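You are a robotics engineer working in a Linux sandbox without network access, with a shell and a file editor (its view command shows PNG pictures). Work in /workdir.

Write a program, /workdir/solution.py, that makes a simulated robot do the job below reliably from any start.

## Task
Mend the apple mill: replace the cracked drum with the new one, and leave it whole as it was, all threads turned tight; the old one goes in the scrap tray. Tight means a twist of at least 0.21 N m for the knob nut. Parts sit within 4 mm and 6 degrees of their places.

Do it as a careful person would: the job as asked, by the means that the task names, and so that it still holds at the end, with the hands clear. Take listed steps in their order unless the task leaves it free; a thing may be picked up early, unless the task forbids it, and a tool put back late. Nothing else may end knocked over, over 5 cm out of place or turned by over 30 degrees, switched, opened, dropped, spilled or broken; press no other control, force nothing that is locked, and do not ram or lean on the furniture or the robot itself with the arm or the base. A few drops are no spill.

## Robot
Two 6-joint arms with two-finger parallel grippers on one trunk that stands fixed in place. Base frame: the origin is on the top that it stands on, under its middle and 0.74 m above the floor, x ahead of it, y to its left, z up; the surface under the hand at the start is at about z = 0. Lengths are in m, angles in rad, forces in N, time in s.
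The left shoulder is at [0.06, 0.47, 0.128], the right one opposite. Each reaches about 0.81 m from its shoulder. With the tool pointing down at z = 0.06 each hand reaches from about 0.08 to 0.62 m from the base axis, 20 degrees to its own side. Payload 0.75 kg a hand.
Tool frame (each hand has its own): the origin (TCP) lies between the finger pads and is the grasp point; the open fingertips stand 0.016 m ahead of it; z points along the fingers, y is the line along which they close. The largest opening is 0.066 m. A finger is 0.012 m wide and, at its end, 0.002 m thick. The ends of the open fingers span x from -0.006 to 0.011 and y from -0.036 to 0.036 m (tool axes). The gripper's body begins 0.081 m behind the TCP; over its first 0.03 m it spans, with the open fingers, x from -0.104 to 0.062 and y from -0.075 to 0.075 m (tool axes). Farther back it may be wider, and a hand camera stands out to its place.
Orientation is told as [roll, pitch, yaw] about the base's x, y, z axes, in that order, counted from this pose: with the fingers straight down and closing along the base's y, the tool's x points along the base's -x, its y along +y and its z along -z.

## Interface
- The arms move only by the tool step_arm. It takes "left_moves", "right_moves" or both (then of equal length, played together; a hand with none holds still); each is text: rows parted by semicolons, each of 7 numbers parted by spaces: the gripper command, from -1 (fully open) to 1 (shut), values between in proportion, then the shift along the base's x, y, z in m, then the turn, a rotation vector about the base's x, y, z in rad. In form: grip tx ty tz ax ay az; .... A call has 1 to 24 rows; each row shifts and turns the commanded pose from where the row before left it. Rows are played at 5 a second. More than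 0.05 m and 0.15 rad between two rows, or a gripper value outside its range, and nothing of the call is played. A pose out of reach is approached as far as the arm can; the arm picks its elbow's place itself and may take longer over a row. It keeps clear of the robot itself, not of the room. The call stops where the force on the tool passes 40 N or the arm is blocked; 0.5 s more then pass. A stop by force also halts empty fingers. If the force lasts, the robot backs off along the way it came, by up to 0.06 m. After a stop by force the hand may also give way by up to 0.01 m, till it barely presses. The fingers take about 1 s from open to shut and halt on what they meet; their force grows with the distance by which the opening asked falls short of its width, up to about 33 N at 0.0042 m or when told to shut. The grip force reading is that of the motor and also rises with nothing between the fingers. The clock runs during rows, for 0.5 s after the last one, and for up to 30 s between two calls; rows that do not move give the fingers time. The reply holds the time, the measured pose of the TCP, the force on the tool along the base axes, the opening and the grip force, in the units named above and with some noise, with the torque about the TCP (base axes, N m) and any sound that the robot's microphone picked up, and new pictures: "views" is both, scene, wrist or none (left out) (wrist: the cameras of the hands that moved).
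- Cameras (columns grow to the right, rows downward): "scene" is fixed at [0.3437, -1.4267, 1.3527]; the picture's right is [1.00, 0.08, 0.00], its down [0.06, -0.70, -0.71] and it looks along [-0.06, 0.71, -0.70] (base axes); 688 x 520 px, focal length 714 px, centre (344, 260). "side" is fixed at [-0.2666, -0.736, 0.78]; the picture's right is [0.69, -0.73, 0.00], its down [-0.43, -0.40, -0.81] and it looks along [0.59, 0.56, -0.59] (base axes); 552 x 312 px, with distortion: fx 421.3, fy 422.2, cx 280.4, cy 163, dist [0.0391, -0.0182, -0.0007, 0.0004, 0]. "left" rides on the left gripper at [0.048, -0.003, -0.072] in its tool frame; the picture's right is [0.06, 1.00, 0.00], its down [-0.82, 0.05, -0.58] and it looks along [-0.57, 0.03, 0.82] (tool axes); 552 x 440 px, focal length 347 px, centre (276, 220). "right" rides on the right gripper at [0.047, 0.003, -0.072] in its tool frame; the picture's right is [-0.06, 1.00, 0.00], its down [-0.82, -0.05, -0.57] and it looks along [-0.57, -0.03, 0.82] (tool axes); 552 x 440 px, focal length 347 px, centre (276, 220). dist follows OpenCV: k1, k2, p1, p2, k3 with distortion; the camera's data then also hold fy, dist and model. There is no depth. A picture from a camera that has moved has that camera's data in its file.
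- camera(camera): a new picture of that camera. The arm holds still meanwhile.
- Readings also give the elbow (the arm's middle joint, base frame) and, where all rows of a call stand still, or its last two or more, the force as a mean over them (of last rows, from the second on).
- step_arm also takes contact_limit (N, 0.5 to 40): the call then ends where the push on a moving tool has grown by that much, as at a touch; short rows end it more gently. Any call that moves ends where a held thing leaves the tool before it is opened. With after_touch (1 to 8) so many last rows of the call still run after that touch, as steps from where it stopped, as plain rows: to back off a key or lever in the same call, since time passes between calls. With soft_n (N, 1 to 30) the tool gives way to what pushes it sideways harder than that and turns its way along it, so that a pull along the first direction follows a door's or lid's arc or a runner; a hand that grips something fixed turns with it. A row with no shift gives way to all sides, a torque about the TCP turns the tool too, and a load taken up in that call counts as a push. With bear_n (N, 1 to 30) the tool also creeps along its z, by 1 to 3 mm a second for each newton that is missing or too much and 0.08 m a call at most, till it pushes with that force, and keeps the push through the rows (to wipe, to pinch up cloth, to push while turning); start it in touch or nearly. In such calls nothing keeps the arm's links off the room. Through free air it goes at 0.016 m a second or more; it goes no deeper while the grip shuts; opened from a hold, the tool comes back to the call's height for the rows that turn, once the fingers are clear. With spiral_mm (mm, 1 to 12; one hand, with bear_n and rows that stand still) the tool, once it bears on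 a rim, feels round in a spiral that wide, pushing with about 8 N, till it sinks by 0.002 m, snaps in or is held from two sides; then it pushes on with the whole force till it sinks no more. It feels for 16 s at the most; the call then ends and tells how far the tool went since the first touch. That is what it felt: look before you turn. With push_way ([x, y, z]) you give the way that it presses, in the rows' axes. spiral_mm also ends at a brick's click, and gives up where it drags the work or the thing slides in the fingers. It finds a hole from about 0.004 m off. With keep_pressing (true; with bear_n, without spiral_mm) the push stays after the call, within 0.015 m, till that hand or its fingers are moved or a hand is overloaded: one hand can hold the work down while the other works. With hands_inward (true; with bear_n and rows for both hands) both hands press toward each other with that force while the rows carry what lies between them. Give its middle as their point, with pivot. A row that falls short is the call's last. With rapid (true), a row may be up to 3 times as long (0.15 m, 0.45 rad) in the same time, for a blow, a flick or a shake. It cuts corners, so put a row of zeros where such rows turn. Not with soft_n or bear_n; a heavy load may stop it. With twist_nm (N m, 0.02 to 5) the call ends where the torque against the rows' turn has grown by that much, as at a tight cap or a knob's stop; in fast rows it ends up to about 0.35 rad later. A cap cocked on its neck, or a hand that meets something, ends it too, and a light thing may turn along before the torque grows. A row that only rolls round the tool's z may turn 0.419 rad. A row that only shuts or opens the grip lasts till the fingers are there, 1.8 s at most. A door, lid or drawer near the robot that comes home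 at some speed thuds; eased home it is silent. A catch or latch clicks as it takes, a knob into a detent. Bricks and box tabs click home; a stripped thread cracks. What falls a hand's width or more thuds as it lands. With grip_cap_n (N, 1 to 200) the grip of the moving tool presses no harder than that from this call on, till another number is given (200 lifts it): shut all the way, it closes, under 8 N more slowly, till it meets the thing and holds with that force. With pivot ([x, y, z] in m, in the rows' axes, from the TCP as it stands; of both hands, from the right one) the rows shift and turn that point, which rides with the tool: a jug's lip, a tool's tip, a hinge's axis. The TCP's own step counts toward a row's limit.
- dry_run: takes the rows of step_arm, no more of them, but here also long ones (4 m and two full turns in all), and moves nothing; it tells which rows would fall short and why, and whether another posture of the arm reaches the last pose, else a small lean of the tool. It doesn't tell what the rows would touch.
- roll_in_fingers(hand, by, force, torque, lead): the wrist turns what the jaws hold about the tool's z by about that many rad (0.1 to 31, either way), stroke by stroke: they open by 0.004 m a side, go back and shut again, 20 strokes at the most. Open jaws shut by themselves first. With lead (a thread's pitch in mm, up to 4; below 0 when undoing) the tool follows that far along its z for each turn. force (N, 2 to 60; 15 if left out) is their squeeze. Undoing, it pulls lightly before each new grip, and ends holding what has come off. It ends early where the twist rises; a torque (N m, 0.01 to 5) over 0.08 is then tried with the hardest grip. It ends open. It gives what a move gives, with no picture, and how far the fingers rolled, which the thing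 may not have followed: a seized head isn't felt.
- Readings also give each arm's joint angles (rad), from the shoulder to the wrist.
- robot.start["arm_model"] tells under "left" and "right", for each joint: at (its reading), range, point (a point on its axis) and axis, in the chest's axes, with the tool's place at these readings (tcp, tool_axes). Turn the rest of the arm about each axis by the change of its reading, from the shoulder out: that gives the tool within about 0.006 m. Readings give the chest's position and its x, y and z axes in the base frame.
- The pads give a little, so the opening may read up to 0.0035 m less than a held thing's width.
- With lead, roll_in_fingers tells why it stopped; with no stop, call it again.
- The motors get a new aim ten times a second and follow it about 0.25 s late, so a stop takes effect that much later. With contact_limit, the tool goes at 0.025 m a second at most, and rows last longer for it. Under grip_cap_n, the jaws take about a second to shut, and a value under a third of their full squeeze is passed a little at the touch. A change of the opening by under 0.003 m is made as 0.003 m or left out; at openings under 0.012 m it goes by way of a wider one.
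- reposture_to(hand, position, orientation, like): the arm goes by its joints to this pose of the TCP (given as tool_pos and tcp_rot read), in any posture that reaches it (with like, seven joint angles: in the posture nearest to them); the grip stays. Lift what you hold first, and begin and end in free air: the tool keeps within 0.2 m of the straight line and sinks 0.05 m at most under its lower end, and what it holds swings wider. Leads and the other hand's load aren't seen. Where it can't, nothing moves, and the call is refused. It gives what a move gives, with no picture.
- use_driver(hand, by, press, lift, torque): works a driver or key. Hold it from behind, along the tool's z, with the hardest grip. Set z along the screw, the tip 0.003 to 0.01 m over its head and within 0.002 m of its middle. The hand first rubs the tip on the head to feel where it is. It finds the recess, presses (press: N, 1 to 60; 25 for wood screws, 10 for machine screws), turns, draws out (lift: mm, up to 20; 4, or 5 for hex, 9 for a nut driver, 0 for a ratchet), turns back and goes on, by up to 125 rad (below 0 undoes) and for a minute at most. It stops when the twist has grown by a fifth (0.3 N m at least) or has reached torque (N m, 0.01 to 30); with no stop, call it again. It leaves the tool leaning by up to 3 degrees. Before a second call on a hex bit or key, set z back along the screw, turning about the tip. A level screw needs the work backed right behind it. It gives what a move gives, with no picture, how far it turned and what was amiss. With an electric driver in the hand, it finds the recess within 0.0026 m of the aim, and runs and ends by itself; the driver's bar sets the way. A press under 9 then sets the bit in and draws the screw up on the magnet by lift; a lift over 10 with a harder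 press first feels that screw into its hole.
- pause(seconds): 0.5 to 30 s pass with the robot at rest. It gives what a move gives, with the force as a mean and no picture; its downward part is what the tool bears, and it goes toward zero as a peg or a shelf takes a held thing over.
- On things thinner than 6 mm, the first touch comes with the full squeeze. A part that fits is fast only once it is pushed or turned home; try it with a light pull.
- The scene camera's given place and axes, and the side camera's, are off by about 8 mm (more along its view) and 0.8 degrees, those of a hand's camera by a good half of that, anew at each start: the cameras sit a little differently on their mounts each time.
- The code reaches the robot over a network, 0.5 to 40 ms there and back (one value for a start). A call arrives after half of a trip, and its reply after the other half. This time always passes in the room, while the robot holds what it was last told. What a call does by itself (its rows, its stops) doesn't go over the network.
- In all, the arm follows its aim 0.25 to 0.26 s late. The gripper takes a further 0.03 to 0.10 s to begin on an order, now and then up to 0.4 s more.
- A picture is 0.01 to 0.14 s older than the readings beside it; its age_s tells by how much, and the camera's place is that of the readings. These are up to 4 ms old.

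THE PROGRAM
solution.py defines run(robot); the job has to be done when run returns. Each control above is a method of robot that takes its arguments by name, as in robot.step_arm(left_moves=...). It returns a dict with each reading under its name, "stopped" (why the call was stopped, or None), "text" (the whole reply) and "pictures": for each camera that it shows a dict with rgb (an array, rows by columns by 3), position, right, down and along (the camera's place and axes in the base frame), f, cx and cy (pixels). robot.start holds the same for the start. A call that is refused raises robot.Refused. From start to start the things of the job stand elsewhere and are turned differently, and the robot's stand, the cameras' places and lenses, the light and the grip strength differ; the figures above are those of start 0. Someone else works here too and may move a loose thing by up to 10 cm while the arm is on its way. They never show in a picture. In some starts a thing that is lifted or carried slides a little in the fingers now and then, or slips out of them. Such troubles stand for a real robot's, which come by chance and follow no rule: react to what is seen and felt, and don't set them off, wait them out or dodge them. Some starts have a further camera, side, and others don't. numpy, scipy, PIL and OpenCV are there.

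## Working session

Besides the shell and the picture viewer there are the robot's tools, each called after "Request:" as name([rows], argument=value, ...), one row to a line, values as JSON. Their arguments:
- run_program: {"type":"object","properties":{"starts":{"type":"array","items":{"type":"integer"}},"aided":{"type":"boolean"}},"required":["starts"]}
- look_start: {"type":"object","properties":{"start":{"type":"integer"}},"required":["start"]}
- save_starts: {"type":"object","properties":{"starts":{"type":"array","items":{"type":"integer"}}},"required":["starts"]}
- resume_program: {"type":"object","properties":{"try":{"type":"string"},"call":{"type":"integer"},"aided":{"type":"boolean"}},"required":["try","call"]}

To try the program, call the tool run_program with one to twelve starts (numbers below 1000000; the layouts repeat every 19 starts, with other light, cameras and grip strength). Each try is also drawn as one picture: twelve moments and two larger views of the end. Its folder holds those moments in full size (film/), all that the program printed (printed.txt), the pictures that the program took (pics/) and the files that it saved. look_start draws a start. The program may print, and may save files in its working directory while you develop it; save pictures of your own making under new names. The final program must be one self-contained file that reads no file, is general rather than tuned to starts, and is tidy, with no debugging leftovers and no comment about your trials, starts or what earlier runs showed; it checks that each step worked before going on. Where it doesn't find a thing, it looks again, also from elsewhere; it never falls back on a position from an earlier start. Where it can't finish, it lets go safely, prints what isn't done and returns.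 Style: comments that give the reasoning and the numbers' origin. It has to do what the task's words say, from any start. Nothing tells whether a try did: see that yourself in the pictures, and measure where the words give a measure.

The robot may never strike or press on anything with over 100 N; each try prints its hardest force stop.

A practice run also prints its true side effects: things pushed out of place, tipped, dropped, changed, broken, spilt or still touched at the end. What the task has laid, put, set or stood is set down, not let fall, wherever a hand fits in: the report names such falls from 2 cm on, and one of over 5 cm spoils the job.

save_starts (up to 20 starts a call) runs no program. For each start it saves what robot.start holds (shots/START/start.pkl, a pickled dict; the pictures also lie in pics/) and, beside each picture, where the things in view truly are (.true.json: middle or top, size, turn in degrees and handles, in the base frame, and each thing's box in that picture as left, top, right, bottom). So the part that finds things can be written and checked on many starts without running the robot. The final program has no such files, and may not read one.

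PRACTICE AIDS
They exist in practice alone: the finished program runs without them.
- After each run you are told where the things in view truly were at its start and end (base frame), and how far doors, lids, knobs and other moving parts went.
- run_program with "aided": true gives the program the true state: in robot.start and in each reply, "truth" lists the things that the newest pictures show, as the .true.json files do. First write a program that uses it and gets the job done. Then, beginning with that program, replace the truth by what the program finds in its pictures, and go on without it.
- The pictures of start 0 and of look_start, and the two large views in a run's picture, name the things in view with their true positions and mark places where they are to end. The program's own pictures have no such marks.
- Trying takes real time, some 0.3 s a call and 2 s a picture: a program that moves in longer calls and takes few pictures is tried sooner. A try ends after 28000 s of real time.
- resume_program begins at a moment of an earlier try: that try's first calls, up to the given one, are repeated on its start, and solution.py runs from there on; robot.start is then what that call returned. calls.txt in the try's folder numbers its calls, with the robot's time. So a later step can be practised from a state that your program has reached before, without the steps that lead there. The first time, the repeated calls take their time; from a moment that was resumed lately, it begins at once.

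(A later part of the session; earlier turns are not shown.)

```bash
cd /workdir && cat src/f_watch.py
```

```text
# ------------------------------------------------------------------ finding and following things

# How far a thing is usually off where it should be: in its seat, by the play there; on the
# table, by how it was let go; in the hand (tool axes), by what flat pads leave free.
SEATED = spread(0.5, 0.4)
LYING = spread((2.5, 2.5, 1), (0.4, 0.4, 3))
IN_HAND = spread((1, 0.5, 1), (1, 2, 0.7))
# A part that is truly there has an edge along about two thirds of its outline.  A fit that may
# roam finds chance edges along up to half of it, and so has to be better.
LEAST_MERIT, LEAST_ROAMING_MERIT = 0.42, 0.53


class Lost(Trouble):
    """A thing that is not where it was; it is marked to be searched for."""

    def __init__(self, thing):
        super().__init__(f"the {thing.name} is not where it was")
        thing.lost = True


class Watcher(Bench):
    """Keeps what is known of the things true to the pictures."""

    def sight_mill(self, arm, view, doubted=None):
        """Corrects what the arm believes of itself, and with it the view's camera."""
        firm = [self.frame] + [part for part in (*self.caps, self.hopper) if part is not doubted and self.is_home(part)]
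        seen = locate(view, joined(firm), SAME, 2 * view.doubt_at(SAME), self.bodies(firm))
        if seen.share < 0.5 or seen.count < 25:
            return False
        arm.learn(view, seen)
        view.doubt = carried(seen.cov, SAME, view.camera)
        return True

    def is_home(self, thing):
        """Is it in its seat in the mill, with some of the task's 4 mm and 6 degrees to spare?"""
        if thing.holder or not self.in_mill(thing):
            return False
        seat = thing.place.seat
        shift, twist = change_to(thing.pose, seat).reshape(2, 3)
        axis = seat[:3, :3] @ thing.kind.axis
        if not axis.any():
            return np.linalg.norm(shift) < 3.3 and np.linalg.norm(twist) < 4 * DEG
        return np.linalg.norm(shift) < 3.3 and thing.pose[:3, :3] @ thing.kind.axis @ axis > np.cos(4 * DEG)

    def expected(self, view, thing):
        """Where a thing should show in a view, how far it may be off in the usual way, and how
        much farther after a slide or a push."""
        if thing.holder:
            where = thing.holder.tool @ thing.gripped
            cov = carried(IN_HAND, thing.holder.tool, where)
            more = 15 * cov + spread(2, 1)
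        elif self.is_home(thing):
            # Only its slide along its axis and its roll are kept from the last look.
            seat = thing.place.seat
            axis = seat[:3, :3] @ thing.kind.axis
            where = nudged(seat, (change_to(thing.pose, seat).reshape(2, 3) @ np.outer(axis, axis)).ravel())
            cov, more = SEATED + view.doubt_at(where), spread(4, 3)
        else:
            # The table tells a thing's tilt better than a picture does, unless it lies on something else.
            where = thing.kind.levelled(thing.pose) if thing.kind.ways else flattened(thing.pose)
            tilt = 3 if where is thing.pose else 0.3
            cov, more = LYING + view.doubt_at(where), spread((10, 10, 3), (tilt, tilt, 10))
        axis = where[:3, :3] @ thing.kind.axis
        free = np.kron(np.diag([1.0, 4 * DEG]) ** 2, np.outer(axis, axis))
        return where, cov + free, more + 15 * free

    def follow(self, view, thing, doubting=False):
        """Fits a thing where it should be, and again with room for a slide or a push, which is
        believed only if it fits clearly better.  What is home in the mill stays there, and is
        doubted only on request.  Tells whether the thing was seen."""
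        (where, cov, more), shape, others = self.expected(view, thing), thing.kind.shape, self.bodies([thing])
        spins, home = [SAME] if thing.sure else thing.kind.spins, self.is_home(thing)
        telltale = None if thing.sure else thing.kind.telltale

        def worth(fit):
            return fit.merit + (0.5 * locate(view, telltale, fit.pose, fit.cov, [*others, (shape, fit.pose)]).merit if telltale else 0)

        seen = usual = max((locate(view, shape, where @ spin, cov, others) for spin in spins), key=worth)
        if doubting or not home:
            unusual = locate(view, shape, where if thing.sure else usual.pose, cov + more, others)
            if unusual.merit > max(usual.merit + (0.15 if home else 0.08), LEAST_ROAMING_MERIT):
                seen = unusual
        if seen.merit < LEAST_MERIT:
            return False
        found = min((seen.pose @ twin for twin in thing.kind.twins), key=lambda alike: apart(alike, where)[1])
        thing.pose = inv(thing.holder.tool) @ found if thing.holder else found
        if thing.holder and (seen is not usual or not thing.sure):
            thing.gripped = thing.pose
        thing.sure, thing.lost = True, False
        return True

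    def watch(self, arm, thing):
        """One look for all that a step depends on: the mill, what the hand holds, and the thing
        that it goes to.  What sits in the mill may be too hidden to be seen; a loose thing has to show."""
        view = arm.look()
        if self.in_mill(thing):
            self.sight_mill(arm, view)
        if arm.held and not self.follow(view, arm.held):
            arm.held.lost = True
        if thing not in (None, self.frame) and not self.follow(view, thing) and not (self.is_home(thing) or thing.faint):
            raise Lost(thing)
        return view

    def watch_table(self, arm, spot):
        """Sees that nothing has been moved to where the held part is to stand."""
        view, thing = self.watch(arm, None), arm.held
        reach = np.linalg.norm((apply(spot, thing.kind.shape.corners) - spot[:3, 3])[:, :2], axis=1).max() + 20
        cells = np.mgrid[-reach:reach:3, -reach:reach:3, 0:1].T[0]
        points = (cells + spot[:3, 3] * (1, 1, 0)).reshape(-1, 3)
        pixels = view.project(points)[0]
        strange = (sample(view.looks[OTHER], pixels[None])[0] < 128) & view.shows(pixels) & np.isinf(view.cast(pixels, self.bodies())[0])
        strange = strange.reshape(cells.shape[:2]) & (np.linalg.norm(cells, axis=2) < reach)
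        # A known thing may show a few mm beside its place; the smallest part leaves 15 cells after that is pared off.
        if cv2.erode(np.uint8(strange), None).sum() > 10:
            self.shunned = np.vstack([self.shunned, points[strange.ravel()]])
            raise Stopped(f"something lies where the {thing.name} was to stand")

    def vantages(self, thing, guess, nearest):
        """Poses from which a hand has a good view of a thing at a guessed pose, each from
        another side.  A hand that holds something looks past it."""
        shape, points = thing.kind.shape, self.obstacles([arm.held for arm in self.arms])
        # What has to show is its skin, and its outermost corners whichever way round it lies.
        corners = np.vstack([apply(spin, shape.corners) for spin in thing.kind.spins])
        outermost = corners[(corners @ np.mgrid[-1:2, -1:2, -1:2].reshape(3, -1)).argmax(0)]
        marks = apply(guess, np.vstack([shape.skin[0][::len(shape.skin[0]) // 30], outermost]))
        target, options = (marks.min(0) + marks.max(0)) / 2, []
        for arm, heading, slant in itertools.product(self.arms, range(0, 360, 30), (10, 30, 45)):
            for aside, farther in itertools.product((-24, 24) if arm.held else (0,), (0, 50, 110)):
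                tool = looking(target, nearest + farther, heading, slant, aside)
                if np.isfinite(arm.effort(tool)) and self.clearance(points, arm, tool, arm.opening, arm.held) > 25:
                    camera = tool @ arm.mount
                    eye, (right, down, along) = camera[:3, 3], apply(inv(camera), marks).T
                    # The picture's borders, and the open fingers in its lower corners.
                    cut = (abs(right) > np.where(down > -0.2 * along, 0.27, 0.75) * along) | (down < -0.6 * along)
                    hidden = np.any([cut] + [other.cast(apply(inv(where), eye), (marks - eye) @ where[:3, :3])[0] < 0.98
                                             for other, where in self.bodies([thing, arm.held])], 0)
                    # A view from straight above tells little of a thing's height.
                    cost = arm.effort(tool) + 20 * hidden.mean() + farther / 50 + (slant < 20) + apart(tool, arm.tool)[0] / 300
                    options.append((cost, arm, heading, tool))
                    if not cut.any():
                        break
        used = []
        for _, arm, heading, tool in sorted(options, key=lambda option: option[0]):
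            if all(abs(wrapped(heading - other, 360)) > 50 for other in used) and self.route(arm, tool):
                used.append(heading)
                yield arm, tool

    def sees(self, arm, thing):
        """A look with no trust in where a thing was put."""
        view = arm.look()
        if self.in_mill(thing):
            self.sight_mill(arm, view, thing)
        if not self.follow(view, thing, doubting=True):
            return False
        thing.place = thing.place_at(thing.pose)
        return True

    def inspect(self, thing):
        """A close look, which also tells which way round a thing lies."""
        for arm, tool in itertools.islice(self.vantages(thing, thing.pose, 110 + 1.4 * thing.kind.shape.radius), 2):
            self.travel(arm, tool)
            if self.sees(arm, thing):
                return
        raise Lost(thing)

    @staticmethod
    def best_fit(shape, guesses, views, others):
        """Of some rough poses, the one that comes to fit the views best; None if none fits them."""
        best, most = None, LEAST_MERIT
        for where in guesses:
            # A guess is good to a few cells of the chart that it was taken from.
            cov, seen = spread([max(shape.radius / 12, 5)] * 2 + [3], (3, 3, 7)), []
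            # Each view starts from what the one before it found, so they have to agree.
            for view in sorted(views, key=lambda view: -len(Outline(view, shape, where, others).points))[:3]:
                seen.append(locate(view, shape, where, cov + view.doubt_at(where), others))
                if seen[-1].merit > LEAST_MERIT:
                    where, cov = seen[-1].pose, seen[-1].cov + view.doubt_at(where) + SEATED
            merit = np.average([fit.merit for fit in seen], weights=[fit.count / max(fit.share, 0.01) + 1 for fit in seen])
            if merit > most:
                best, most = where, merit
        return best

    def find(self, thing, views, middle, radius, guesses=()):
        """Looks for a thing on the table within `radius` of `middle`, and at some further poses."""
        shape, others = thing.kind.shape, self.bodies([thing])
        on_table = likely_poses(views, shape, thing.kind.rests, middle, radius, others, 6)
        found = self.best_fit(shape, [*on_table, *guesses], views, others)
        if found is None:
            return False
        thing.pose = found if thing.kind.ways else flattened(found)
        thing.place, thing.sure, thing.lost = thing.place_at(found), False, False
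        return True

    def search(self, thing):
        """Looks for a thing that was moved or has fallen: round its last place first, from side
        after side, and then all over the table."""
        last, views = thing.pose, []
        # What fell may have stayed on anything below where it was.
        height = apply(last, thing.kind.shape.corners)[:, 2].min()
        below = [shifted(last, -fall * Z) for fall in np.arange(0, max(height - 5, 1), 10)]
        middle = last[:3, 3] * (1, 1, 0)
        for arm, tool in self.vantages(thing, below[len(below) // 2], 280 + thing.kind.shape.radius):
            self.travel(arm, tool)
            views.append(arm.look())
            if len(views) > 1 and self.find(thing, views, middle, 170, below):
                return
        views += [view for arm in self.arms for turn_by in (0, 50) for view in self.sweep(arm, turn_by)]
        if not self.find(thing, views, apply(self.trunk.pose, 300 * X), 500):
            raise Trouble(f"the {thing.name} is nowhere to be seen")

    def make_sure(self, thing):
        """Learns where a thing is: by a close look, and if that misses it by a search."""
        if not thing.lost:
            with suppress(Lost):
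                return self.inspect(thing)
        last = thing.pose
        if thing.place and not self.in_mill(thing):
            # It has most likely gone along with what it sits in.
            self.make_sure(thing.place.host)
        self.search(thing)
        self.inspect(thing)
        thing.faint = apart(thing.pose, last)[0] < 8

    def near_hands(self):
        """The small loose things that a push of 10 cm could have brought into a hand's way."""
        return [thing for thing in (*self.parts, self.new_drum, self.block)
                if not (thing.holder or thing.place or thing.pose is None)
                and any(np.linalg.norm((thing.pose - arm.tool)[:2, 3]) < 170 + thing.kind.shape.radius for arm in self.arms)]

    # -- the first look round

    def find_mill(self):
        """Puts the robot roughly into the mill's frame, by the fixed cameras; if they fail, again
        with the arms out of their way, and last by the hands' own."""
        mill, robot = joined([self.frame, *self.parts]), [(ROBOT, SAME)]
        pictures = {name: picture for name, picture in self.robot.start["pictures"].items() if name in ("scene", "side")}
        for attempt in range(3):
            views = [View(picture, View(picture).table_tint()) for picture in pictures.values()]
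            if attempt == 2:
                views = [view for arm in self.arms for view in self.sweep(arm, 0)]
            guesses = likely_poses(views, mill, [SAME], (300, 0), 450, robot, 6)
            found = self.best_fit(mill, [guess @ side for guess in guesses for side in turns(Z, 90)], views, robot)
            if found is not None:
                self.trunk.pose = inv(flattened(found))
                return
            for arm in self.arms:
                arm.slide(self.aside(arm), 25)
            pictures = {name: self.robot.camera(camera=name)["pictures"][name] for name in pictures}
        raise Trouble("the mill is nowhere to be seen")

    def glance(self, arm, target, distance, heading, slant):
        """A view from high up, with the heading counted in the robot's frame."""
        self.travel(arm, arm.within_reach(looking(target, distance, heading + yaw_of(self.trunk.pose) / DEG, slant)))
        view = arm.look()
        arm.tint = arm.tint + 0.3 * view.table_tint(self.trunk.pose)
        return view

    def calibrate(self, arm):
        """Views of the mill from several sides, till three in a row agree."""
        arm.begin(self.trunk.pose)
        views, agreed = [], 0
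        for heading, slant in ((90, 25), (45, 30), (130, 30), (70, 12), (110, 35), (20, 25), (150, 15), (90, 35)):
            views.append(self.glance(arm, 70 * Z, 390, -arm.side * heading, slant))
            if not arm.mount_mark:
                arm.seat_camera()
                arm.place_camera(views[-1])
            agreed = agreed + 1 if self.sight_mill(arm, views[-1]) else 0
            if agreed == 3:
                return views
            if not agreed:
                arm.begin(self.trunk.pose)
        raise Trouble(f"the {arm.name} hand's camera does not make out the mill")

    def sweep(self, arm, turn_by):
        """Views that together cover an arm's half of the table."""
        return [self.glance(arm, apply(self.trunk.pose, (x, arm.side * y, 0)), 470, arm.side * (heading + turn_by), slant)
                for x, y, heading, slant in ((470, 260, 0, 30), (300, 260, 0, 15), (110, 200, -150, 25))]

    def survey(self):
        self.find_mill()
        for arm in self.arms:
            arm.begin(self.trunk.pose)
            arm.anchor()
        for _ in range(2):
            views = {arm: self.calibrate(arm) + self.sweep(arm, 0) for arm in self.arms}
            # But for its wheel, which an arm may have hidden so far, the mill is the same from both ends.
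            if any(locate(view, WHEEL, *self.expected(view, self.wheel)[:2], self.bodies([self.wheel])).merit > LEAST_MERIT
                   for view in sum(views.values(), [])):
                break
            self.trunk.pose = turned(Z, 180) @ self.trunk.pose
        else:
            raise Trouble("the mill's handwheel is nowhere to be seen")
        # By now both shoulders are known to a few mm, and the trunk stands between them.
        left, right = (apply(arm.base, arm.shoulder) for arm in self.arms)
        facing = turned(Z, np.arctan2(right[0] - left[0], left[1] - right[1]) / DEG)
        self.trunk.pose = pose((left + right) / 2 * (1, 1, 0)) @ facing @ pose(-self.arms[0].shoulder * X)
        for turn_by in (50, None):
            for arm in self.arms:
                for view in views[arm]:
                    arm.place_camera(view)
            for thing in self.loose:
                if thing.pose is None:
                    self.find(thing, sum(views.values(), []), apply(self.trunk.pose, 300 * X), 500)
            if turn_by is None or all(thing.pose is not None for thing in self.loose):
                break
            for arm in self.arms:
                views[arm] += self.sweep(arm, turn_by)
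        for thing in (self.tray, self.new_drum):
            if thing.pose is None:
                raise Trouble(f"the {thing.name} is nowhere to be seen")
```

```bash
cd /workdir && cat src/g_work.py; cat harness.py; cat exp18.py
```

```text
# ------------------------------------------------------------------ handling

PITCH = 1.25          # of the studs' thread, by how far a nut rises in a turn
THREAD = 8.0          # how far a nut rises before it is free
STROKE = 2.75         # the wrist rolls so far to either side: seven of the head's eight lobes in all
# The task asks for 0.21 N m.  The reading holds up to 0.1 N m of the wrist's own friction, and the
# lobes begin to slip in the fingers from about 0.4 N m on.
TIGHT = 0.42
# Where a part is tried next if it does not go in: the same spot once more, then round about it.
FEELING = [(0, 0)] * 2 + [(size * np.cos(angle), size * np.sin(angle)) for size in (1.0, 1.9)
                          for angle in np.array([0, 180, 90, 270, 45, 225, 135, 315]) * DEG]


class Mechanic(Watcher):
    """Takes parts out of their places and puts them into others."""

    # -- taking

    def pick(self, thing, move):
        arm, grasp, thing.grasp = move.arm, move.grasp, move.grasp
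        thing.tried.append(grasp)
        self.travel(arm, arm.within_reach(thing.pose @ grasp.tool @ pose(-HOVER * Z)))
        self.watch(arm, thing)
        arm.open_to(grasp.opening)
        arm.slide(arm.within_reach(thing.pose @ grasp.tool @ pose(-16 * Z)), 7)
        self.watch(arm, thing)
        if thing in self.nuts and thing.place:
            self.unscrew(arm, thing)
        else:
            tool = thing.pose @ grasp.tool
            arm.slide(tool, 4)
            arm.settle(tool, tool[:3, 2], 0.7)
            # The pads centre the part between them; the rest of the hand's miss stays.
            miss = (inv(arm.tool) @ tool)[:3, 3] * (1, 0, 1)
            self.close_on(arm, thing)
            self.hold(arm, thing, pose(miss) @ inv(grasp.tool))
        self.withdraw(arm)

    @staticmethod
    def close_on(arm, thing, force=200):
        arm.open_to(0, grip_cap_n=force)
        if abs(arm.opening - thing.grasp.width) > 2.5 + 0.04 * thing.grasp.width:
            found, thing.sure = arm.opening, False
            arm.open_to(thing.grasp.opening)
            raise Trouble(f"the fingers closed to {found:.0f} mm, which is not the {thing.name}'s width")

    @staticmethod
    def hold(arm, thing, gripped):
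        arm.held, thing.holder, thing.pose, thing.gripped = thing, arm, gripped, gripped

    def withdraw(self, arm):
        """Draws the held part straight out of its place, or lifts it off the table.  One that
        jams is let go, so that it can settle and be taken anew."""
        thing, place = arm.held, arm.held.place
        if place is None:
            return arm.slide(arm.within_reach(shifted(arm.tool, 20 * Z)), 4, free=False)

        def left():
            return place.depth + (thing.where - place.seat)[:3, 3] @ place.inward

        # Each mm that the hand stays behind its aim pulls with 3 N more.
        for beyond in (7, 12):
            with suppress(Stopped):
                arm.slide(arm.within_reach(shifted(arm.tool, -max(left() + beyond, 0) * place.inward)), 4, free=False)
            if left() < -1:
                thing.place = None
                return
        self.let_go(arm)
        thing.sure = False
        raise Trouble(f"the {thing.name} does not come free")

    # -- putting

    def put(self, thing, move):
        arm, place = move.arm, move.place
        thing.pose, thing.gripped = thing.pose @ inv(move.twin), thing.gripped @ inv(move.twin)
        planned, first = thing.pose, place.origin @ move.local

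        def goal(back=0.0, aside=0.0):
            where = place.origin @ move.local
            return pose(where[:3, 3] + aside - back * place.inward, (where if place.turning else first)[:3, :3])

        if place.host is None:
            thing.spot = first
            self.travel(arm, arm.within_reach(goal(CROSSING) @ inv(thing.pose)))
            self.watch_table(arm, first)
        self.travel(arm, arm.within_reach(goal(place.depth + 25) @ inv(thing.pose)))
        self.watch(arm, place.host)
        if planned[2, :3] @ thing.pose[2, :3] < np.cos(10 * DEG) or np.isinf(place.effort(arm, goal() @ inv(thing.pose))):
            raise Trouble(f"the {thing.name} has shifted in the fingers")
        if thing in self.nuts and place.host:
            self.start_thread(arm, place, goal)
            self.screw(arm, thing)
        else:
            (self.set_down if place.tip is None else self.insert)(arm, place, goal)
            self.let_go(arm)
        self.back_off(arm)
        self.check(arm, thing, place)

    def line_up(self, arm, place, goal, back, aside):
        """Holds the part's tip before its seat until a look finds it there."""
        thing = arm.held

        def tool():
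            return arm.within_reach(goal(back, aside) @ inv(thing.pose))

        for _ in range(3):
            if apart(tool(), arm.tool)[0] > 5:
                arm.slide(tool(), 4)
            arm.settle(tool(), place.inward, 0.35, apply(thing.pose, place.tip))
            self.watch(arm, place.host)
            miss = apply(thing.where - goal(back, aside), place.tip)
            if np.linalg.norm(np.cross(miss, place.inward)) < 0.5 and apart(tool(), arm.tool)[1] < 1.5:
                break
        thing.place = place

    @staticmethod
    def set_down(arm, place, goal):
        """Lowers the held part until the hand stays behind its aim."""
        thing = arm.held
        thing.place = place if place.host else None
        arm.slide(goal(10) @ inv(thing.pose), 4)
        for back in range(4, -50, -4):
            tool = goal(back) @ inv(thing.pose)
            arm.slide(tool, 2, free=False)
            if (tool - arm.tool)[:3, 3] @ place.inward > 3:
                return
        raise Trouble(f"nothing bears the {thing.name}")

    def insert(self, arm, place, goal):
        """Pushes the held part home in short steps with a look after each: a part that catches
        gives way in the fingers long before the soft arm feels it."""
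        thing, level = arm.held, place.depth
        for aside in FEELING @ np.linalg.svd([place.inward])[2][1:]:
            if level > place.depth - 3:
                self.line_up(arm, place, goal, place.depth + 4, aside)
            else:
                arm.slide(goal(level + 4, aside) @ inv(thing.pose), 2, free=False)
            for back in (*np.arange(level - 6, 3, -9), -place.push):
                arm.slide(goal(back, aside) @ inv(thing.pose), 2, free=False)
                self.watch(arm, place.host)
                level = apply(goal() - thing.where, place.tip) @ place.inward
                if level > max(back + 3.5, 2.2):
                    break
            else:
                return
            level = min(level, place.depth)
        raise Trouble(f"the {thing.name} does not go in")

    @staticmethod
    def let_go(arm):
        thing = arm.held
        thing.pose, thing.holder, arm.held = thing.where, None, None
        # Easing the push first keeps the hand from springing at the part as it opens.
        arm.follow([arm.q], 2, free=False)
        arm.open_to(thing.grasp.opening)

    @staticmethod
    def back_off(arm):
        arm.slide(arm.within_reach(arm.tool @ pose(-HOVER * Z)), 7)
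        arm.open_to(WIDEST)

    def check(self, arm, thing, place):
        """Sees that a part has stayed where it was put.  If it does not seem so, a look from
        elsewhere is to decide.  A nut that was felt to come tight need not show."""
        left = thing.pose, thing.place
        if not self.sees(arm, thing):
            thing.sure = thing.tight
        elif place.host and not self.has_arrived(thing, place):
            (thing.pose, thing.place), thing.sure = left, False
        elif thing.kind.telltale:
            # Which way round the new drum lies is seen to once more before the caps shut it in.
            thing.sure = False

    # -- the knob nuts

    @staticmethod
    def roll(arm, angle, lead=0.0, step=0.39, **options):
        """Rolls the wrist, clockwise from above, and goes down by `lead` mm a turn."""
        change = arm.joints_for(shifted(arm.tool, -lead * angle / (2 * np.pi) * Z)) - arm.joints_for(arm.tool)
        change[5] = -arm.side * angle
        arm.play([arm.aim + change * share for share in np.linspace(0, 1, 1 + int(np.ceil(abs(angle) / step)))[1:]], **options)

    def grip_nut(self, arm, nut, rise, roll, force=200):
        """Winds the open fingers back to `roll` and shuts them on a nut that stands `rise` above its seat.
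        The height is reckoned and not taken from the hand, which would creep down on the hopper."""
        nut.pose, nut.sure, nut.tight = shifted(nut.place.seat, rise * Z), False, False
        self.roll(arm, roll + arm.side * arm.aim[5])
        tool = above(nut.pose[:3, 3] + NUT_GRIP * Z)
        tool = tool @ turned(Z, (roll + arm.side * arm.joints_for(tool)[5]) / DEG)
        if apart(tool, arm.tool)[0] > 6:
            arm.slide(tool, 4)
        arm.settle(tool, -Z, 1.2, tries=3)
        self.close_on(arm, nut, force)

    @staticmethod
    def comes_off(arm):
        """A light pull: 6 mm of aim are about 20 N.  The hand goes back if the nut holds."""
        aim, height = arm.aim, arm.tool[2, 3]
        arm.slide(shifted(arm.tool, 6 * Z), 4, free=False)
        if arm.tool[2, 3] - height > 3:
            return True
        arm.play([aim])
        return False

    def unscrew(self, arm, nut):
        rise = float(np.clip((nut.pose - nut.place.seat)[2, 3], 0, THREAD))
        for _ in range(14):
            self.grip_nut(arm, nut, rise, STROKE)
            self.roll(arm, -2 * STROKE, PITCH)
            rise = min(rise + PITCH * STROKE / np.pi, THREAD)
            if self.comes_off(arm):
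                return self.hold(arm, nut, inv(nut.grasp.tool))
            arm.open_to(42)
        raise Trouble("a knob nut does not come off")

    def start_thread(self, arm, place, goal):
        """Sets the held nut on its stud and turns it until it holds against a pull."""
        nut = arm.held
        self.roll(arm, -STROKE + arm.side * arm.aim[5])
        for aside in FEELING[:10] @ np.eye(3)[:2]:
            yaw = turned(Z, yaw_of(nut.where) / DEG)
            self.line_up(arm, place, lambda *where: goal(*where) @ yaw, place.depth + 5, aside)
            tool = arm.within_reach(goal(THREAD - 2.5, aside) @ yaw @ inv(nut.pose))
            arm.slide(tool, 2, free=False)
            # With its foot on the stud, a nut that sits askew swivels straight in the fingers.
            arm.slide(nudged(tool, np.r_[(goal(0, aside) - tool)[:2, 3], 0, swing(tool[:3, 2], -Z)]), 2, free=False)
            self.roll(arm, 2 * STROKE, PITCH)
            if not self.comes_off(arm):
                return self.let_go(arm)
            self.roll(arm, -2 * STROKE)
        raise Trouble("a knob nut does not take the thread")

    def screw(self, arm, nut):
        """Runs a nut down with a light grip until it bears, then tightens it with the full one."""
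        rise = THREAD - PITCH * STROKE / np.pi
        for _ in range(12):
            self.grip_nut(arm, nut, rise, -STROKE, 15)
            try:
                self.roll(arm, 2 * STROKE, PITCH, 0.39 if rise > 2.5 else 0.23, twist_nm=0.15)
            except Stopped:
                arm.open_to(42)
                self.tighten(arm, nut, rise)
            arm.open_to(42)
            if nut.tight:
                return
            rise = max(rise - PITCH * STROKE / np.pi, 0)
        raise Trouble("a knob nut does not come tight")

    def tighten(self, arm, nut, rise):
        """The wrist's motor gives 9 N m for each rad that it is kept from its aim, so steps of
        0.012 rad raise the twist by 0.1 N m at most."""
        self.grip_nut(arm, nut, rise, 0)
        for _ in range(60):
            self.roll(arm, 0.012 if arm.torque[2] > 0.12 else 0.03)
            if arm.torque[2] > TIGHT:
                nut.pose, nut.tight = nut.place.seat, True
                return self.roll(arm, -0.03)

    # -- whole moves

    def has_arrived(self, thing, place):
        if thing.holder or thing.place is not (place if place.host else None):
            return False
        if place.host is None:
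            # A part that has fallen may lie in the way of the next one, even if it stands upright.
            near = thing.spot is not None and apart(thing.pose, thing.spot)[0] < 25
            return near and np.linalg.norm(thing.kind.tilt(thing.pose, -Z)) < 10 * DEG
        return not self.in_mill(thing) or self.is_home(thing) and (thing.tight or thing not in self.nuts)

    def clear_hands(self):
        """Gets the hands out of whatever a move that failed has left them in."""
        for arm in self.arms:
            if arm.has_dropped():
                arm.held.lost = True
                self.let_go(arm)
            elif arm.held and arm.held.place:
                self.withdraw(arm)
            elif not arm.held and arm.grip == 1:
                arm.open_to(arm.opening + 12)
            if not arm.held and arm.grip > -1:
                self.back_off(arm)

    def bring(self, thing, place, waiting=()):
        """Gets a part from wherever it is to a place.  After a trouble it begins again from what it then sees.
        `waiting` are the parts in whose way this one lies."""
        suspects = []
        if place.host and place not in thing.places:
            thing.places.append(place)
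        for _ in range(12):
            try:
                self.clear_hands()
                while suspects:
                    with suppress(Trouble):
                        self.make_sure(suspects.pop())
                for needed in (place.host, thing):
                    if needed and not needed.holder and (needed.lost or not needed.sure):
                        self.make_sure(needed)
                if self.has_arrived(thing, place):
                    return thing.tried.clear()
                if not thing.holder:
                    self.pick(thing, self.plan(thing, place))
                self.put(thing, self.plan(thing, place))
            except Trouble as trouble:
                print(f"Trying again: {trouble}.")
                # What was in the way may be a thing that someone has moved.
                suspects = self.near_hands() if isinstance(trouble, Stopped) else []
                if isinstance(trouble, Blocked) and trouble.by not in waiting:
                    self.bring(trouble.by, TABLE_TOP, (*waiting, thing))
        raise Trouble(f"the {thing.name} could not be put in its place")

    def steps(self):
        """The leaflet's order backwards, and then forwards with the new drum."""
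        return [*((part, TABLE_TOP) for part in (*self.nuts, self.hopper, self.wheel, self.ring, *self.caps)),
                (self.old_drum, self.scrap), (self.new_drum, self.old_drum.place),
                *((cap, cap.place) for cap in self.caps),
                *((part, replace(part.place, host=self.new_drum)) for part in (self.ring, self.wheel)),
                *((part, part.place) for part in (self.hopper, *self.nuts))]

    def stand_clear(self):
        """Sets down anything that is still held, at worst just where the hand is, and takes the hands away."""
        with suppress(Trouble):
            self.clear_hands()
        for arm in self.arms:
            with suppress(Trouble):
                if arm.held:
                    self.put(arm.held, self.plan(arm.held, TABLE_TOP))
            with suppress(Trouble):
                if arm.held:
                    arm.follow(arm.line(shifted(arm.tool, -(lowest_point(arm, arm.tool) + 5) * Z)), 4, free=False, contact_limit=15)
            with suppress(Trouble):
                if arm.held:
                    self.let_go(arm)
                self.clear_hands()
                self.rest(arm)


def run(robot):
    mechanic = Mechanic(robot)
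    steps = mechanic.steps()
    try:
        mechanic.survey()
        while steps:
            mechanic.bring(*steps[0])
            del steps[0]
        # The cracked drum is the one thing that has lain loose since it was put in its place.
        steps, mechanic.old_drum.sure = [(mechanic.old_drum, mechanic.scrap)], False
        mechanic.bring(*steps[0])
        print("The mill is mended, and the cracked drum lies in the scrap tray.")
    except Trouble as trouble:
        print(f"Giving up: {trouble}.  Not done:")
        for thing, place in steps:
            print(f"  the {thing.name} to the {place.host.name if place.host else 'table'}")
    mechanic.stand_clear()


# ---- dev harness (never part of the final file)
import pickle, base64, zlib, time, io, traceback
np.set_printoptions(precision=1, suppress=True, linewidth=220)
class Proxy:
    def __init__(s, robot, n=0): s._r, s.n, s.start, s.Refused, s.log, s.truth, s.t = robot, n, robot.start, robot.Refused, [], {}, 0; s.note(robot.start)
    def note(s, r):
        if r.get('truth'):
            for k in {t['name'] for t in r['truth']}: s.truth[k] = [t for t in r['truth'] if t['name'] == k]
            s.fresh = r['truth']
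        s.last = r; s.t = r.get('t', s.t)
    def __getattr__(s, k):
        f = getattr(s._r, k)
        def g(**a):
            s.n += 1
            r = f(**a); s.note(r)
            odd = [l for l in r['text'].split('\n') if l and not l.startswith(('t:', 'left_', 'right_', 'chest', 'truth', 'stops so far')) and 'joints allow' not in l]
            if k != 'camera' and (odd or r['stopped']): say('   !!', k, r['stopped'], ' | '.join(odd)[:400])
            return r
        return g
RB = [None]; LOG = []
def say(*a): LOG.append('%d ' % RB[0].n + ' '.join(map(str, a))); open('log.txt', 'a').write(LOG[-1] + '\n')
_print = print
def print(*a): say('PRINT', *a); _print(RB[0].n, *a)
class _P(pickle.Pickler):
    def persistent_id(s, o):
        if isinstance(o, Proxy): return 'robot'
        if isinstance(o, (Shape, Kind)) or o is SAME:
            for k, v in globals().items():
                if v is o: return 'g:' + k
        if isinstance(o, type) and globals().get(o.__name__) is o and o.__module__ == Arm.__module__: return 'g:' + o.__name__
        if isinstance(o, dict) and 'pictures' in o: return 'start'
        if isinstance(o, View): return 'none'
def checkpoint(name, state):
    b = io.BytesIO(); _P(b).dump(state); open(f'ck_{name}_{RB[0].n}.pkl', 'wb').write(b.getvalue()); say('CHECKPOINT', name)
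def restore(robot):
    class U(pickle.Unpickler):
        def persistent_load(s, k): return robot if k == 'robot' else robot.start if k == 'start' else None if k == 'none' else globals()[k[2:]]
    robot.n = STATE_N
    return U(io.BytesIO(zlib.decompress(base64.b64decode(STATE)))).load()
def d6(c): return np.r_[c[:3], c[3:] / DEG]
def f1(v): return '[' + ' '.join('%.1f' % x for x in np.ravel(v)) + ']'
def p6(t): return f1(np.r_[t[:3, 3], Rotation.from_matrix(t[:3, :3]).as_euler('xyz') / DEG])
M = [None]
def truth_of(thing, near):
    """true centre in the mill frame (aided runs)"""
    name = {'hopper': 'wooden hopper'}.get(thing.name, thing.name)
    ts = [t for t in getattr(RB[0], 'fresh', []) if t['name'] == name and 'centre' in t]
    if not ts or M[0] is None: return ''
    c = apply(near, thing.kind.shape.middle); t = min(ts, key=lambda t: np.linalg.norm(np.array(t['centre']) * 1000 - M[0] - c))
    return 'err %s y%s t%s' % (f1(c - np.array(t['centre']) * 1000 + M[0]), t['yaw'], t.get('tilt'))
def wrap(cls, name, before=None, after=None):
    f = getattr(cls, name)
    def g(self, *a, **k):
        st = before(self, *a, **k) if before else None
        r = f(self, *a, **k)
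        if after: after(self, r, st, *a, **k)
        return r
    setattr(cls, name, g)
CUR = {}; FITS = []
def flush_view():
    if CUR: pickle.dump(dict(CUR, camera=CUR['view'].camera, doubt=CUR['view'].doubt, view=None), open('view_%04d_%s.pkl' % (CUR['n'], CUR['arm']), 'wb'))
def _looked(arm, view, st):
    CUR.clear(); CUR.update(view=view, n=RB[0].n, png=cv2.imencode('.png', view.rgb)[1], f=view.f, centre=view.centre, blind=np.packbits(view.blind), tint=arm.tint, arm=arm.name, tool=arm.tool, opening=arm.opening, q=arm.q, marks=[], fits=[], truth=RB[0].last.get('truth'), m=M[0]); flush_view()
wrap(Arm, 'look', after=_looked)
_locate = locate
def locate(view, shape, where, cov, others=(), tries=3):
    s = _locate(view, shape, where, cov, others, tries); FITS.append((s, where, cov, shape, others)); return s
def shape_name(shape): return next((k for k, v in globals().items() if v is shape), None)
def note_fit(view, fit, pose_now):
    s, where, cov, shape, others = fit
    if CUR.get('view') is view:
        CUR['marks'].append(Outline(view, shape, pose_now, others, gap=6).pixels)
        CUR['fits'].append(dict(shape=shape_name(shape), where=where, cov=cov, pose=pose_now, merit=s.merit, others=[(shape_name(o), w) for o, w in others])); flush_view()
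def _milled(b, r, st, arm, view, *a):
    s = FITS[-1][0]; say('  mill', arm.name[0], 'ok' if r else 'NO', '%.2f/%d' % (s.share, s.count), 'jump', f1(d6(change_to(arm.tool, st)))); note_fit(view, FITS[-1], SAME if r else s.pose); FITS.clear()
wrap(Watcher, 'sight_mill', lambda b, arm, view, *a: arm.tool, _milled)
def _followed(b, r, st, view, thing, doubting=False):
    before, n = st; us = FITS[:n]; u = max(us, key=lambda f: f[0].merit); w = FITS[-1][0]
    ref = thing.holder.tool[:3, :3] if thing.holder else np.eye(3); c = change_to(thing.where, before).reshape(2, 3) @ ref
    say('  %s %s' % ('held' if thing.holder else 'see', thing.name), 'ok' if r else 'NO', '%.2f/%d %.2f' % (u[0].merit, u[0].count, w.merit if len(FITS) > n else 0), 'WIDE' if len(FITS) > n and w.merit > u[0].merit + .08 else '', 'd', f1(d6(c.ravel())), truth_of(thing, thing.where), ' '.join('%.2f' % f[0].merit for f in us) if n > 1 else '')
    note_fit(view, u, thing.where if r else u[0].pose); FITS.clear()
wrap(Watcher, 'follow', lambda b, view, thing, *a, **k: (FITS.clear(), (thing.where, 1 if thing.sure else len(thing.kind.spins)))[1], _followed)
def _fitted(shape, r, st, *a):
    say('  find', shape_name(shape), None if r is None else p6(r), ' '.join('%.2f' % f[0].merit for f in FITS)); FITS.clear()
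wrap(Watcher, 'best_fit', lambda *a: FITS.clear(), _fitted); Watcher.best_fit = staticmethod(Watcher.best_fit)
def _chose(b, r, st, thing, place, *a, **k):
    place = r.place
    arm = r.arm; g = place.origin @ r.local @ r.twin @ r.grasp.tool; s = thing.where @ r.grasp.tool
    say(' choose', thing.name, '->', place.host.name if place.host else 'table', arm.name, 'from', p6(s), 'e%.1f' % arm.effort(s), 'to', p6(g), 'e%.1f' % arm.effort(g), '%.1fs' % (time.process_time() - st))
wrap(Bench, 'plan', lambda *a, **k: time.process_time(), _chose)
for _n in ('inspect', 'search'): wrap(Watcher, _n, lambda b, thing, _n=_n: say(' ' + _n, thing.name))
wrap(Bench, 'go', after=lambda b, r, st, arm, goal, *a, **k: say('  went', arm.name[0], p6(goal), 'miss', f1(d6(change_to(arm.tool, goal)))))
def begin(robot):
    robot = RB[0] = Proxy(robot)
    h = robot.truth.get('wooden hopper')
    if h and not STATE: M[0] = np.array(h[0]['centre']) * 1000 * [1, 1, 0]
    return robot
wrap(Mechanic,'close_on',after=lambda arm,r,st,thing,*a:say('  closed %.1f'%arm.opening,'F %.0f'%arm.squeeze)); Mechanic.close_on=staticmethod(Mechanic.close_on)
wrap(Arm,'slide',after=lambda arm,r,st,goal,speed=6,free=True:None if free else say('  push miss',f1(d6(change_to(arm.tool,goal))),'F',f1(arm.force)))
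wrap(Mechanic,'roll',after=lambda arm,r,st,angle,*a,**k:say('  roll %.3f'%angle,'tq %.2f lag %.3f z %.1f open %.1f'%(arm.torque[2],arm.aim[5]-arm.q[5],arm.tool[2,3],arm.opening),f1(arm.force)) if arm.grip>0 else None); Mechanic.roll=staticmethod(Mechanic.roll)
import os
START=int(os.getcwd().split('start')[-1].split('_')[0]) if 'start' in os.getcwd() else -1
DROP=[]; DROPS={}
def _drop(b,r,st,arm):
    """practice only: lets the part fall as a slip would"""
    if DROP and arm.held:
        h=DROP.pop(0); say('FORCED DROP',arm.held.name,h); t=arm.held; h,tilt=h if isinstance(h,tuple) else (h,0)
        arm.slide(arm.within_reach(shifted(arm.tool,h*Z)@turned(X,tilt)),6); arm.held=None; arm.open_to(arm.opening+6)
        arm.slide(arm.within_reach(shifted(arm.tool,12*Z)),6); arm.held=t; arm.open_to(0)
wrap(Mechanic,'withdraw',after=_drop)
def job(robot, trick=None):
    """the job with checkpoints; trick(b, k, steps) may return True to end"""
    import resource
    robot=begin(robot); t0=time.process_time(); k=-1; bad=[]
    try:
        if STATE: b,M[0],k0,steps=restore(robot)
        else: b=Mechanic(robot); steps=b.steps()+[(b.old_drum,b.scrap)]; b.survey(); k0=0
        for k,(part,place) in enumerate(steps):
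            if k<k0: continue
            checkpoint('s%02d'%k,(b,M[0],k,steps)); say('STEP',k,part.name,'t',robot.t,'rss',resource.getrusage(0).ru_maxrss//1024)
            if trick and trick(b,k,steps): break
            if k==16: part.sure=False
            DROP[:]=DROPS.get(k,[])
            if part in bad: continue
            try: b.bring(part,place)
            except Trouble as e:
                if not DROPS: raise
                print('STEPFAIL',k,e); bad.append(part); b.stand_clear()
        b.stand_clear()
        print('DONE t',robot.t,'cpu %.0f'%(time.process_time()-t0))
    except Exception as e: say('FAILED step',k,traceback.format_exc()[-1500:]); _print('FAILED',k,repr(e)); isinstance(e,Trouble) and b.stand_clear()
PLAN={30:{},31:{},32:{9:[(25,20)],3:[15]},33:{10:[(20,-20)],4:[15]},34:{9:[(15,20)],14:[(15,10)]},35:{12:[(15,8)],5:[25]},36:{11:[(15,0)],0:[10]},
      37:{10:[(25,-20)],15:[(20,10)]},38:{6:[15],12:[(20,-8)]},39:{8:[20],11:[25]}}
def run(robot):
    DROPS.update(PLAN.get(START,{})); job(robot)
```

```bash
cd /workdir && cat ck.py t3.py && cat fake.py && cat slides.py | head -40
```

```text
"""load(run_start, step) -> Mechanic from a checkpoint; why(b,thing) lists grasps"""
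import sys,io,glob
exec(open('top.py').read().split("if __name__=='__main__':\n    out")[0])
def load(run,step):
    r=R(); r.start=pickle.load(open('shots/0/start.pkl','rb'))
    class U(pickle.Unpickler):
        def persistent_load(s,k): return r if k=='robot' else r.start if k=='start' else None if k=='none' else globals()[k[2:]]
        def find_class(s,m,n): return globals()[n] if n in ('Mechanic','Arm','Thing','Place','Kind','Grasp','Move','Shape','Solid') else super().find_class(m,n)
    return U(open(glob.glob(f'runs/{run}/ck_s{step:02d}_*.pkl')[0],'rb')).load()[0]
def p6(t): return np.r_[t[:3,3],Rotation.from_matrix(t[:3,:3]).as_euler('xyz')/DEG].round(0).tolist()
def why(b,t,n=8):
    rows=[]
    for a in b.arms:
        for g in t.kind.grasps:
            tool=t.pose@g.tool; e=(t.place or TABLE_TOP).effort(a,tool)
            if np.isfinite(e):
                per=[(min(b.clearance(apply(o.where,o.kind.shape.skin[0]),a,x,w) for x,w in ((tool,g.opening),(a.within_reach(tool@pose(-50*Z)),66))),o.name) for o in (b.trunk,b.frame,*b.parts,*b.loose) if o is not t and o.pose is not None]
                rows.append((min(per)[0],a.name,round(e,1),tool[:3,2].round(2).tolist(),[(round(r),n) for r,n in sorted(per)[:2]],'table %.1f'%apply(tool,hand_corners(g.opening))[:,2].min()))
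    print(t.name,p6(t.pose),'place',t.place and t.place.host.name,len(rows),'reachable')
    for r in sorted(rows,key=lambda r:-r[0])[:n]: print('  %.1f'%r[0],*r[1:])
exec(open('ck.py').read())
import warnings; warnings.simplefilter('ignore')
def P(v): return pose(v[:3],Rotation.from_euler('xyz',np.array(v[3:])*DEG).as_matrix())
def lastpose(run,n,name): return [f for f in loadview(run,n).d['fits'] if f['shape']==name][-1]['pose']
CASES=[]
b=load('039_start33',4); t=b.ring; t.place=None; t.pose=lastpose('039_start33',315,'RING'); CASES.append((b,t))
b=load('039_start35',5); t=b.caps[0]; t.place=None; t.pose=lastpose('039_start35',376,'CAP'); CASES.append((b,t))
b=load('039_start39',8); t=b.new_drum; t.place=None; t.pose=lastpose('039_start39',438,'NEW_DRUM'); CASES.append((b,t))
b=load('039_start38',12); t=b.wheel; t.place=None; t.pose=lastpose('039_start38',724,'WHEEL'); CASES.append((b,t))
if sys.argv[0]=='t3.py':
    for b,t in CASES: why(b,t,5)
    print(b.arms[1].joints_for(P([17.8,-400.5,43.3,157.2,57.4,-154.8])))
"""logic-only fake: python3 fake.py LAYOUT SEED [p_drop p_move]; exercises planning + recovery code paths"""
import sys,traceback,glob,json,pickle,time
exec(open('lib.py').read().replace("os.path.dirname(os.path.abspath(__file__))","'/workdir'"))
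class R: Refused=KeyError
def world(s):
    r=R(); r.start=pickle.load(open(f'shots/{s}/start.pkl','rb')); b=Mechanic(r); T={}
    for f in glob.glob(f'shots/{s}/pics/*.true.json'):
        tr=json.load(open(f))
        for t in (tr if isinstance(tr,list) else tr.get('things',tr)):
            if 'centre' in t: T[t['name']]=t
    m=np.array(T['wooden hopper']['centre'])*1000*[1,1,0]; b.trunk.pose=pose(-m)
    def at(t,shape,dy,z=0):
        w=turned(Z,t['yaw']+dy); return pose((np.array(t['centre'])*1000-m-apply(w,shape.middle))*(1,1,0)+z*Z)@w
    get=lambda k:next((t for n,t in T.items() if k in n),None)
    b.tray.pose=pose((175,260,0)); b.block.pose=pose((-25,-262,0))
    b.stand.pose=at(get('stand'),STAND,90); d=get('new drum'); b.new_drum.pose=at(d,NEW_DRUM,90,d['centre'][2]*1000)@turned(Y,11.25)
    lf=get('leaflet'); b.leaflet.pose=at(lf,LEAFLET,0) if lf else pose((330,-340,0))@turned(Z,-90)
    if abs(wrapped(yaw_of(b.leaflet.pose)+np.pi/2))>1: b.leaflet.pose=b.leaflet.pose@turned(Z,round((-90-yaw_of(b.leaflet.pose)/DEG)/90)*90)
    for a in b.arms: a.begin(b.trunk.pose); a.mount_mark=1
    return b
N=[0]; V=False
def say(*a):
    if V: print(N[0],*a)
def simulate(s,seed,pd,pm,only=None):
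    b=world(s); rng=np.random.default_rng(seed); W={t:t.pose.copy() for t in (*b.parts,*b.loose,b.frame)}; H={}; ev=[]; N[0]=0
    Arm.friction=lambda s,q:(np.zeros(6),np.ones(6)*1e-6); Arm.anchor=lambda s:setattr(s,'aim',s.q)
    def free(t,w):
        pts=np.vstack([apply(W[o],o.kind.shape.skin[0]) for o in W if o is not t and not (o.place and o.place.host is t)]+[apply(b.trunk.pose,ROBOT.skin[0])]); pts=pts[pts[:,2]<200]
        return cKDTree(pts[:,:2]).query(apply(w,t.kind.shape.skin[0])[:,:2])[0].min()>8
    def play(arm,aims,**o):
        N[0]+=1; arm.aim=aims[-1]; arm.q=aims[-1].copy(); assert arm.allowed(arm.q),('limits',arm.q)
        if arm.grip<1: arm.opening=(1-arm.grip)*33; H.pop(arm,None)
        elif arm not in H:
            t=CURT[2]; near=apart(W[t],t.pose)[0]<5 and not arm.held; arm.opening=t.grasp.width if near else 0
            if near: H[arm]=(t,inv(arm.tool)@W[t])
        if arm in H:
            t,rel=H[arm]; w=arm.tool@rel; low=apply(w,t.kind.shape.corners)[:,2].min(); back=max(-low,0)*Z
            if t.place and arm.held:
                a=min((t.place.origin@l-w)[:3,3]@t.place.inward for l in t.place.poses)
                if a<0: back=a*t.place.inward
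            if back.any(): arm.q=arm.joints_for(shifted(arm.tool,back))
            W[t]=arm.tool@rel
            if arm.held and not t.place and len(aims)>5 and rng.random()<pd and (only is None or only in t.name):
                for _ in range(300):
                    k=rng.integers(len(t.kind.rests)); w=pose(W[t][:3,3]*(1,1,0)+rng.normal(size=3)*(50,50,0))@turned(Z,rng.uniform(0,360))@t.kind.rests[k]
                    if free(t,w): W[t]=w; del H[arm]; arm.opening=0; ev.append(f'drop {t.name} r{k}'); say(ev[-1],w[:3,3]); break
        if len(aims)>5 and rng.random()<pm:
            c=[t for t in W if (t.kind.ways or t is b.block) and not t.holder and not t.place and t not in [h[0] for h in H.values()]]; t=c[rng.integers(len(c))]
            for _ in range(50):
                d=unit(rng.normal(size=3)*(1,1,0))*rng.uniform(30,100); w=shifted(W[t],d)
                if free(t,w) and np.linalg.norm((arm.tool-W[t])[:3,3])>150:
                    for o in W:
                        if o.place and o.place.host is t and not o.holder: W[o]=shifted(W[o],d)
                    W[t]=w; ev.append(f'move {t.name}'); say(ev[-1],w[:3,3]); break
        if arm.has_dropped(): raise Trouble(f"the {arm.held.name} has slipped out of the fingers")
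    Arm.play=play
    class Vw(View):
        def __init__(s,arm): s.f,s.centre,s.size,s.camera,s.doubt,s.joints=347,np.array([276,220.]),np.array([552,440]),arm.tool@arm.mount,spread(.5,.1),arm.q; s.blind=np.zeros((440,552),bool); s.looks=np.full((1,440,552),255,np.uint8)
        def table_tint(s,*a): return np.zeros(3)
    def look(arm): N[0]+=1; return Vw(arm)
    Arm.look=look; Watcher.sight_mill=lambda *a:True
    def vis(view,t):
        p,d=view.project(apply(W[t],t.kind.shape.skin[0][::7])); return (view.shows(p)&(d>20)).mean()>.1
    def loc(view,shape,where,cov,others=(),tries=3):
        for t in W:
            if t.kind.shape is shape and vis(view,t):
                for tw in t.kind.twins:
                    c=change_to(W[t]@tw,where)
                    if c@np.linalg.solve(cov+spread(.5,.5),c)<16: return Sighting(W[t]@tw,spread(.2,.2),None,None,.9,100)
        return Sighting(where,cov,None,None,.1,5)
    def likely(views,shape,rests,middle,radius,bodies,number): return [W[t] for t in W if t.kind.shape is shape and np.linalg.norm((W[t][:3,3]-middle)[:2])<radius and not any(sh is shape and apart(w,W[t])[0]<8 for sh,w in bodies)]
    globals().update(locate=loc,likely_poses=likely)
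    CURT=[None]
    def unscrew(s,arm,nut):
        s.grip_nut(arm,nut,0,0); W[nut]=arm.tool@inv(nut.grasp.tool); H[arm]=(nut,inv(nut.grasp.tool)); s.hold(arm,nut,inv(nut.grasp.tool))
    def start_thread(s,arm,place,goal):
        n=arm.held; s.line_up(arm,place,goal,place.depth+5,0); arm.slide(goal(8)@inv(n.pose)); s.let_go(arm)
    def screw(s,arm,nut): W[nut]=nut.pose=nut.place.seat; nut.tight=True
    Mechanic.unscrew,Mechanic.start_thread,Mechanic.screw=unscrew,start_thread,screw
    ch=CH
    def choose(s,t,p):
        CURT[2]=t; r=ch(s,t,p); p=r.place
        if r and t.holder: ev.append('%s>%s'%(t.name.split()[-1],p.host.name.split()[-1] if p.host else 'table')) if p.host is not CURT[1].host else None
        if r: say(' choose',t.name,p.host and p.host.name,r.arm.name,'e %.1f %.1f'%(r.arm.effort(t.where@r.grasp.tool),r.arm.effort(p.origin@r.local@r.twin@r.grasp.tool)))
        return r
    Bench.plan=choose
    try:
        for k,(t,p) in enumerate(b.steps()):
            CURT[:]=t,p,t; say('STEP',k,t.name); b.bring(t,p)
        b.stand_clear(); res='DONE'
    except Trouble as e:
        res=f'FAIL {k} {e}: {LAST[0]}'; b.stand_clear()
    except Exception: res='CRASH '+traceback.format_exc()[-700:]
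    return f'{s} {seed} {res} n={N[0]} {ev}'
CH=Bench.plan; LAST=['']; _p=print
def print(*a):
    if a and str(a[0]).startswith('Trying'): LAST[0]=a[0]; V and _p(N[0],*a)
    else: _p(*a,flush=True)
if __name__=='__main__':
    a=sys.argv[1:]; L=range(19) if a[0]=='all' else list(map(int,a[0].split(','))); V=len(L)==1
    for s in L: t0=time.time(); print(simulate(s,int(a[1])+s,float(a[2]),float(a[3]),*a[4:]),'%.0fs'%(time.time()-t0))
import glob,re,sys,numpy as np
for d in sorted(glob.glob('runs/03[678]_*')+glob.glob('runs/0[4-9]*_*')):
    if len(sys.argv)>1 and sys.argv[1] not in d: continue
    try: L=open(d+'/log.txt').read().split('\n')
    except: continue
    first=False; out=[]; step=''; forced=-99
    for l in L:
        if ' STEP ' in l: step=l.split()[2]
        if 'FORCED DROP' in l: forced=int(l.split()[0])
        if ' closed ' in l: first=True
        if 'left the tool' in l and int(l.split()[0])-forced>6: out.append(step+':OUT')
        m=re.search(r'held (.*?) ok.* d \[(.*?)\]',l)
        if m and first:
            first=False; v=np.array(m[2].split(),float)
            if abs(v[2])>1.8 or abs(v[4])>3.5 or abs(v[0])>3: out.append('%s:%s(x%.0f z%.1f r%.0f)'%(step,m[1].split()[-1],v[0],v[2],v[4]))
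    print(d[5:],' '.join(out))
```

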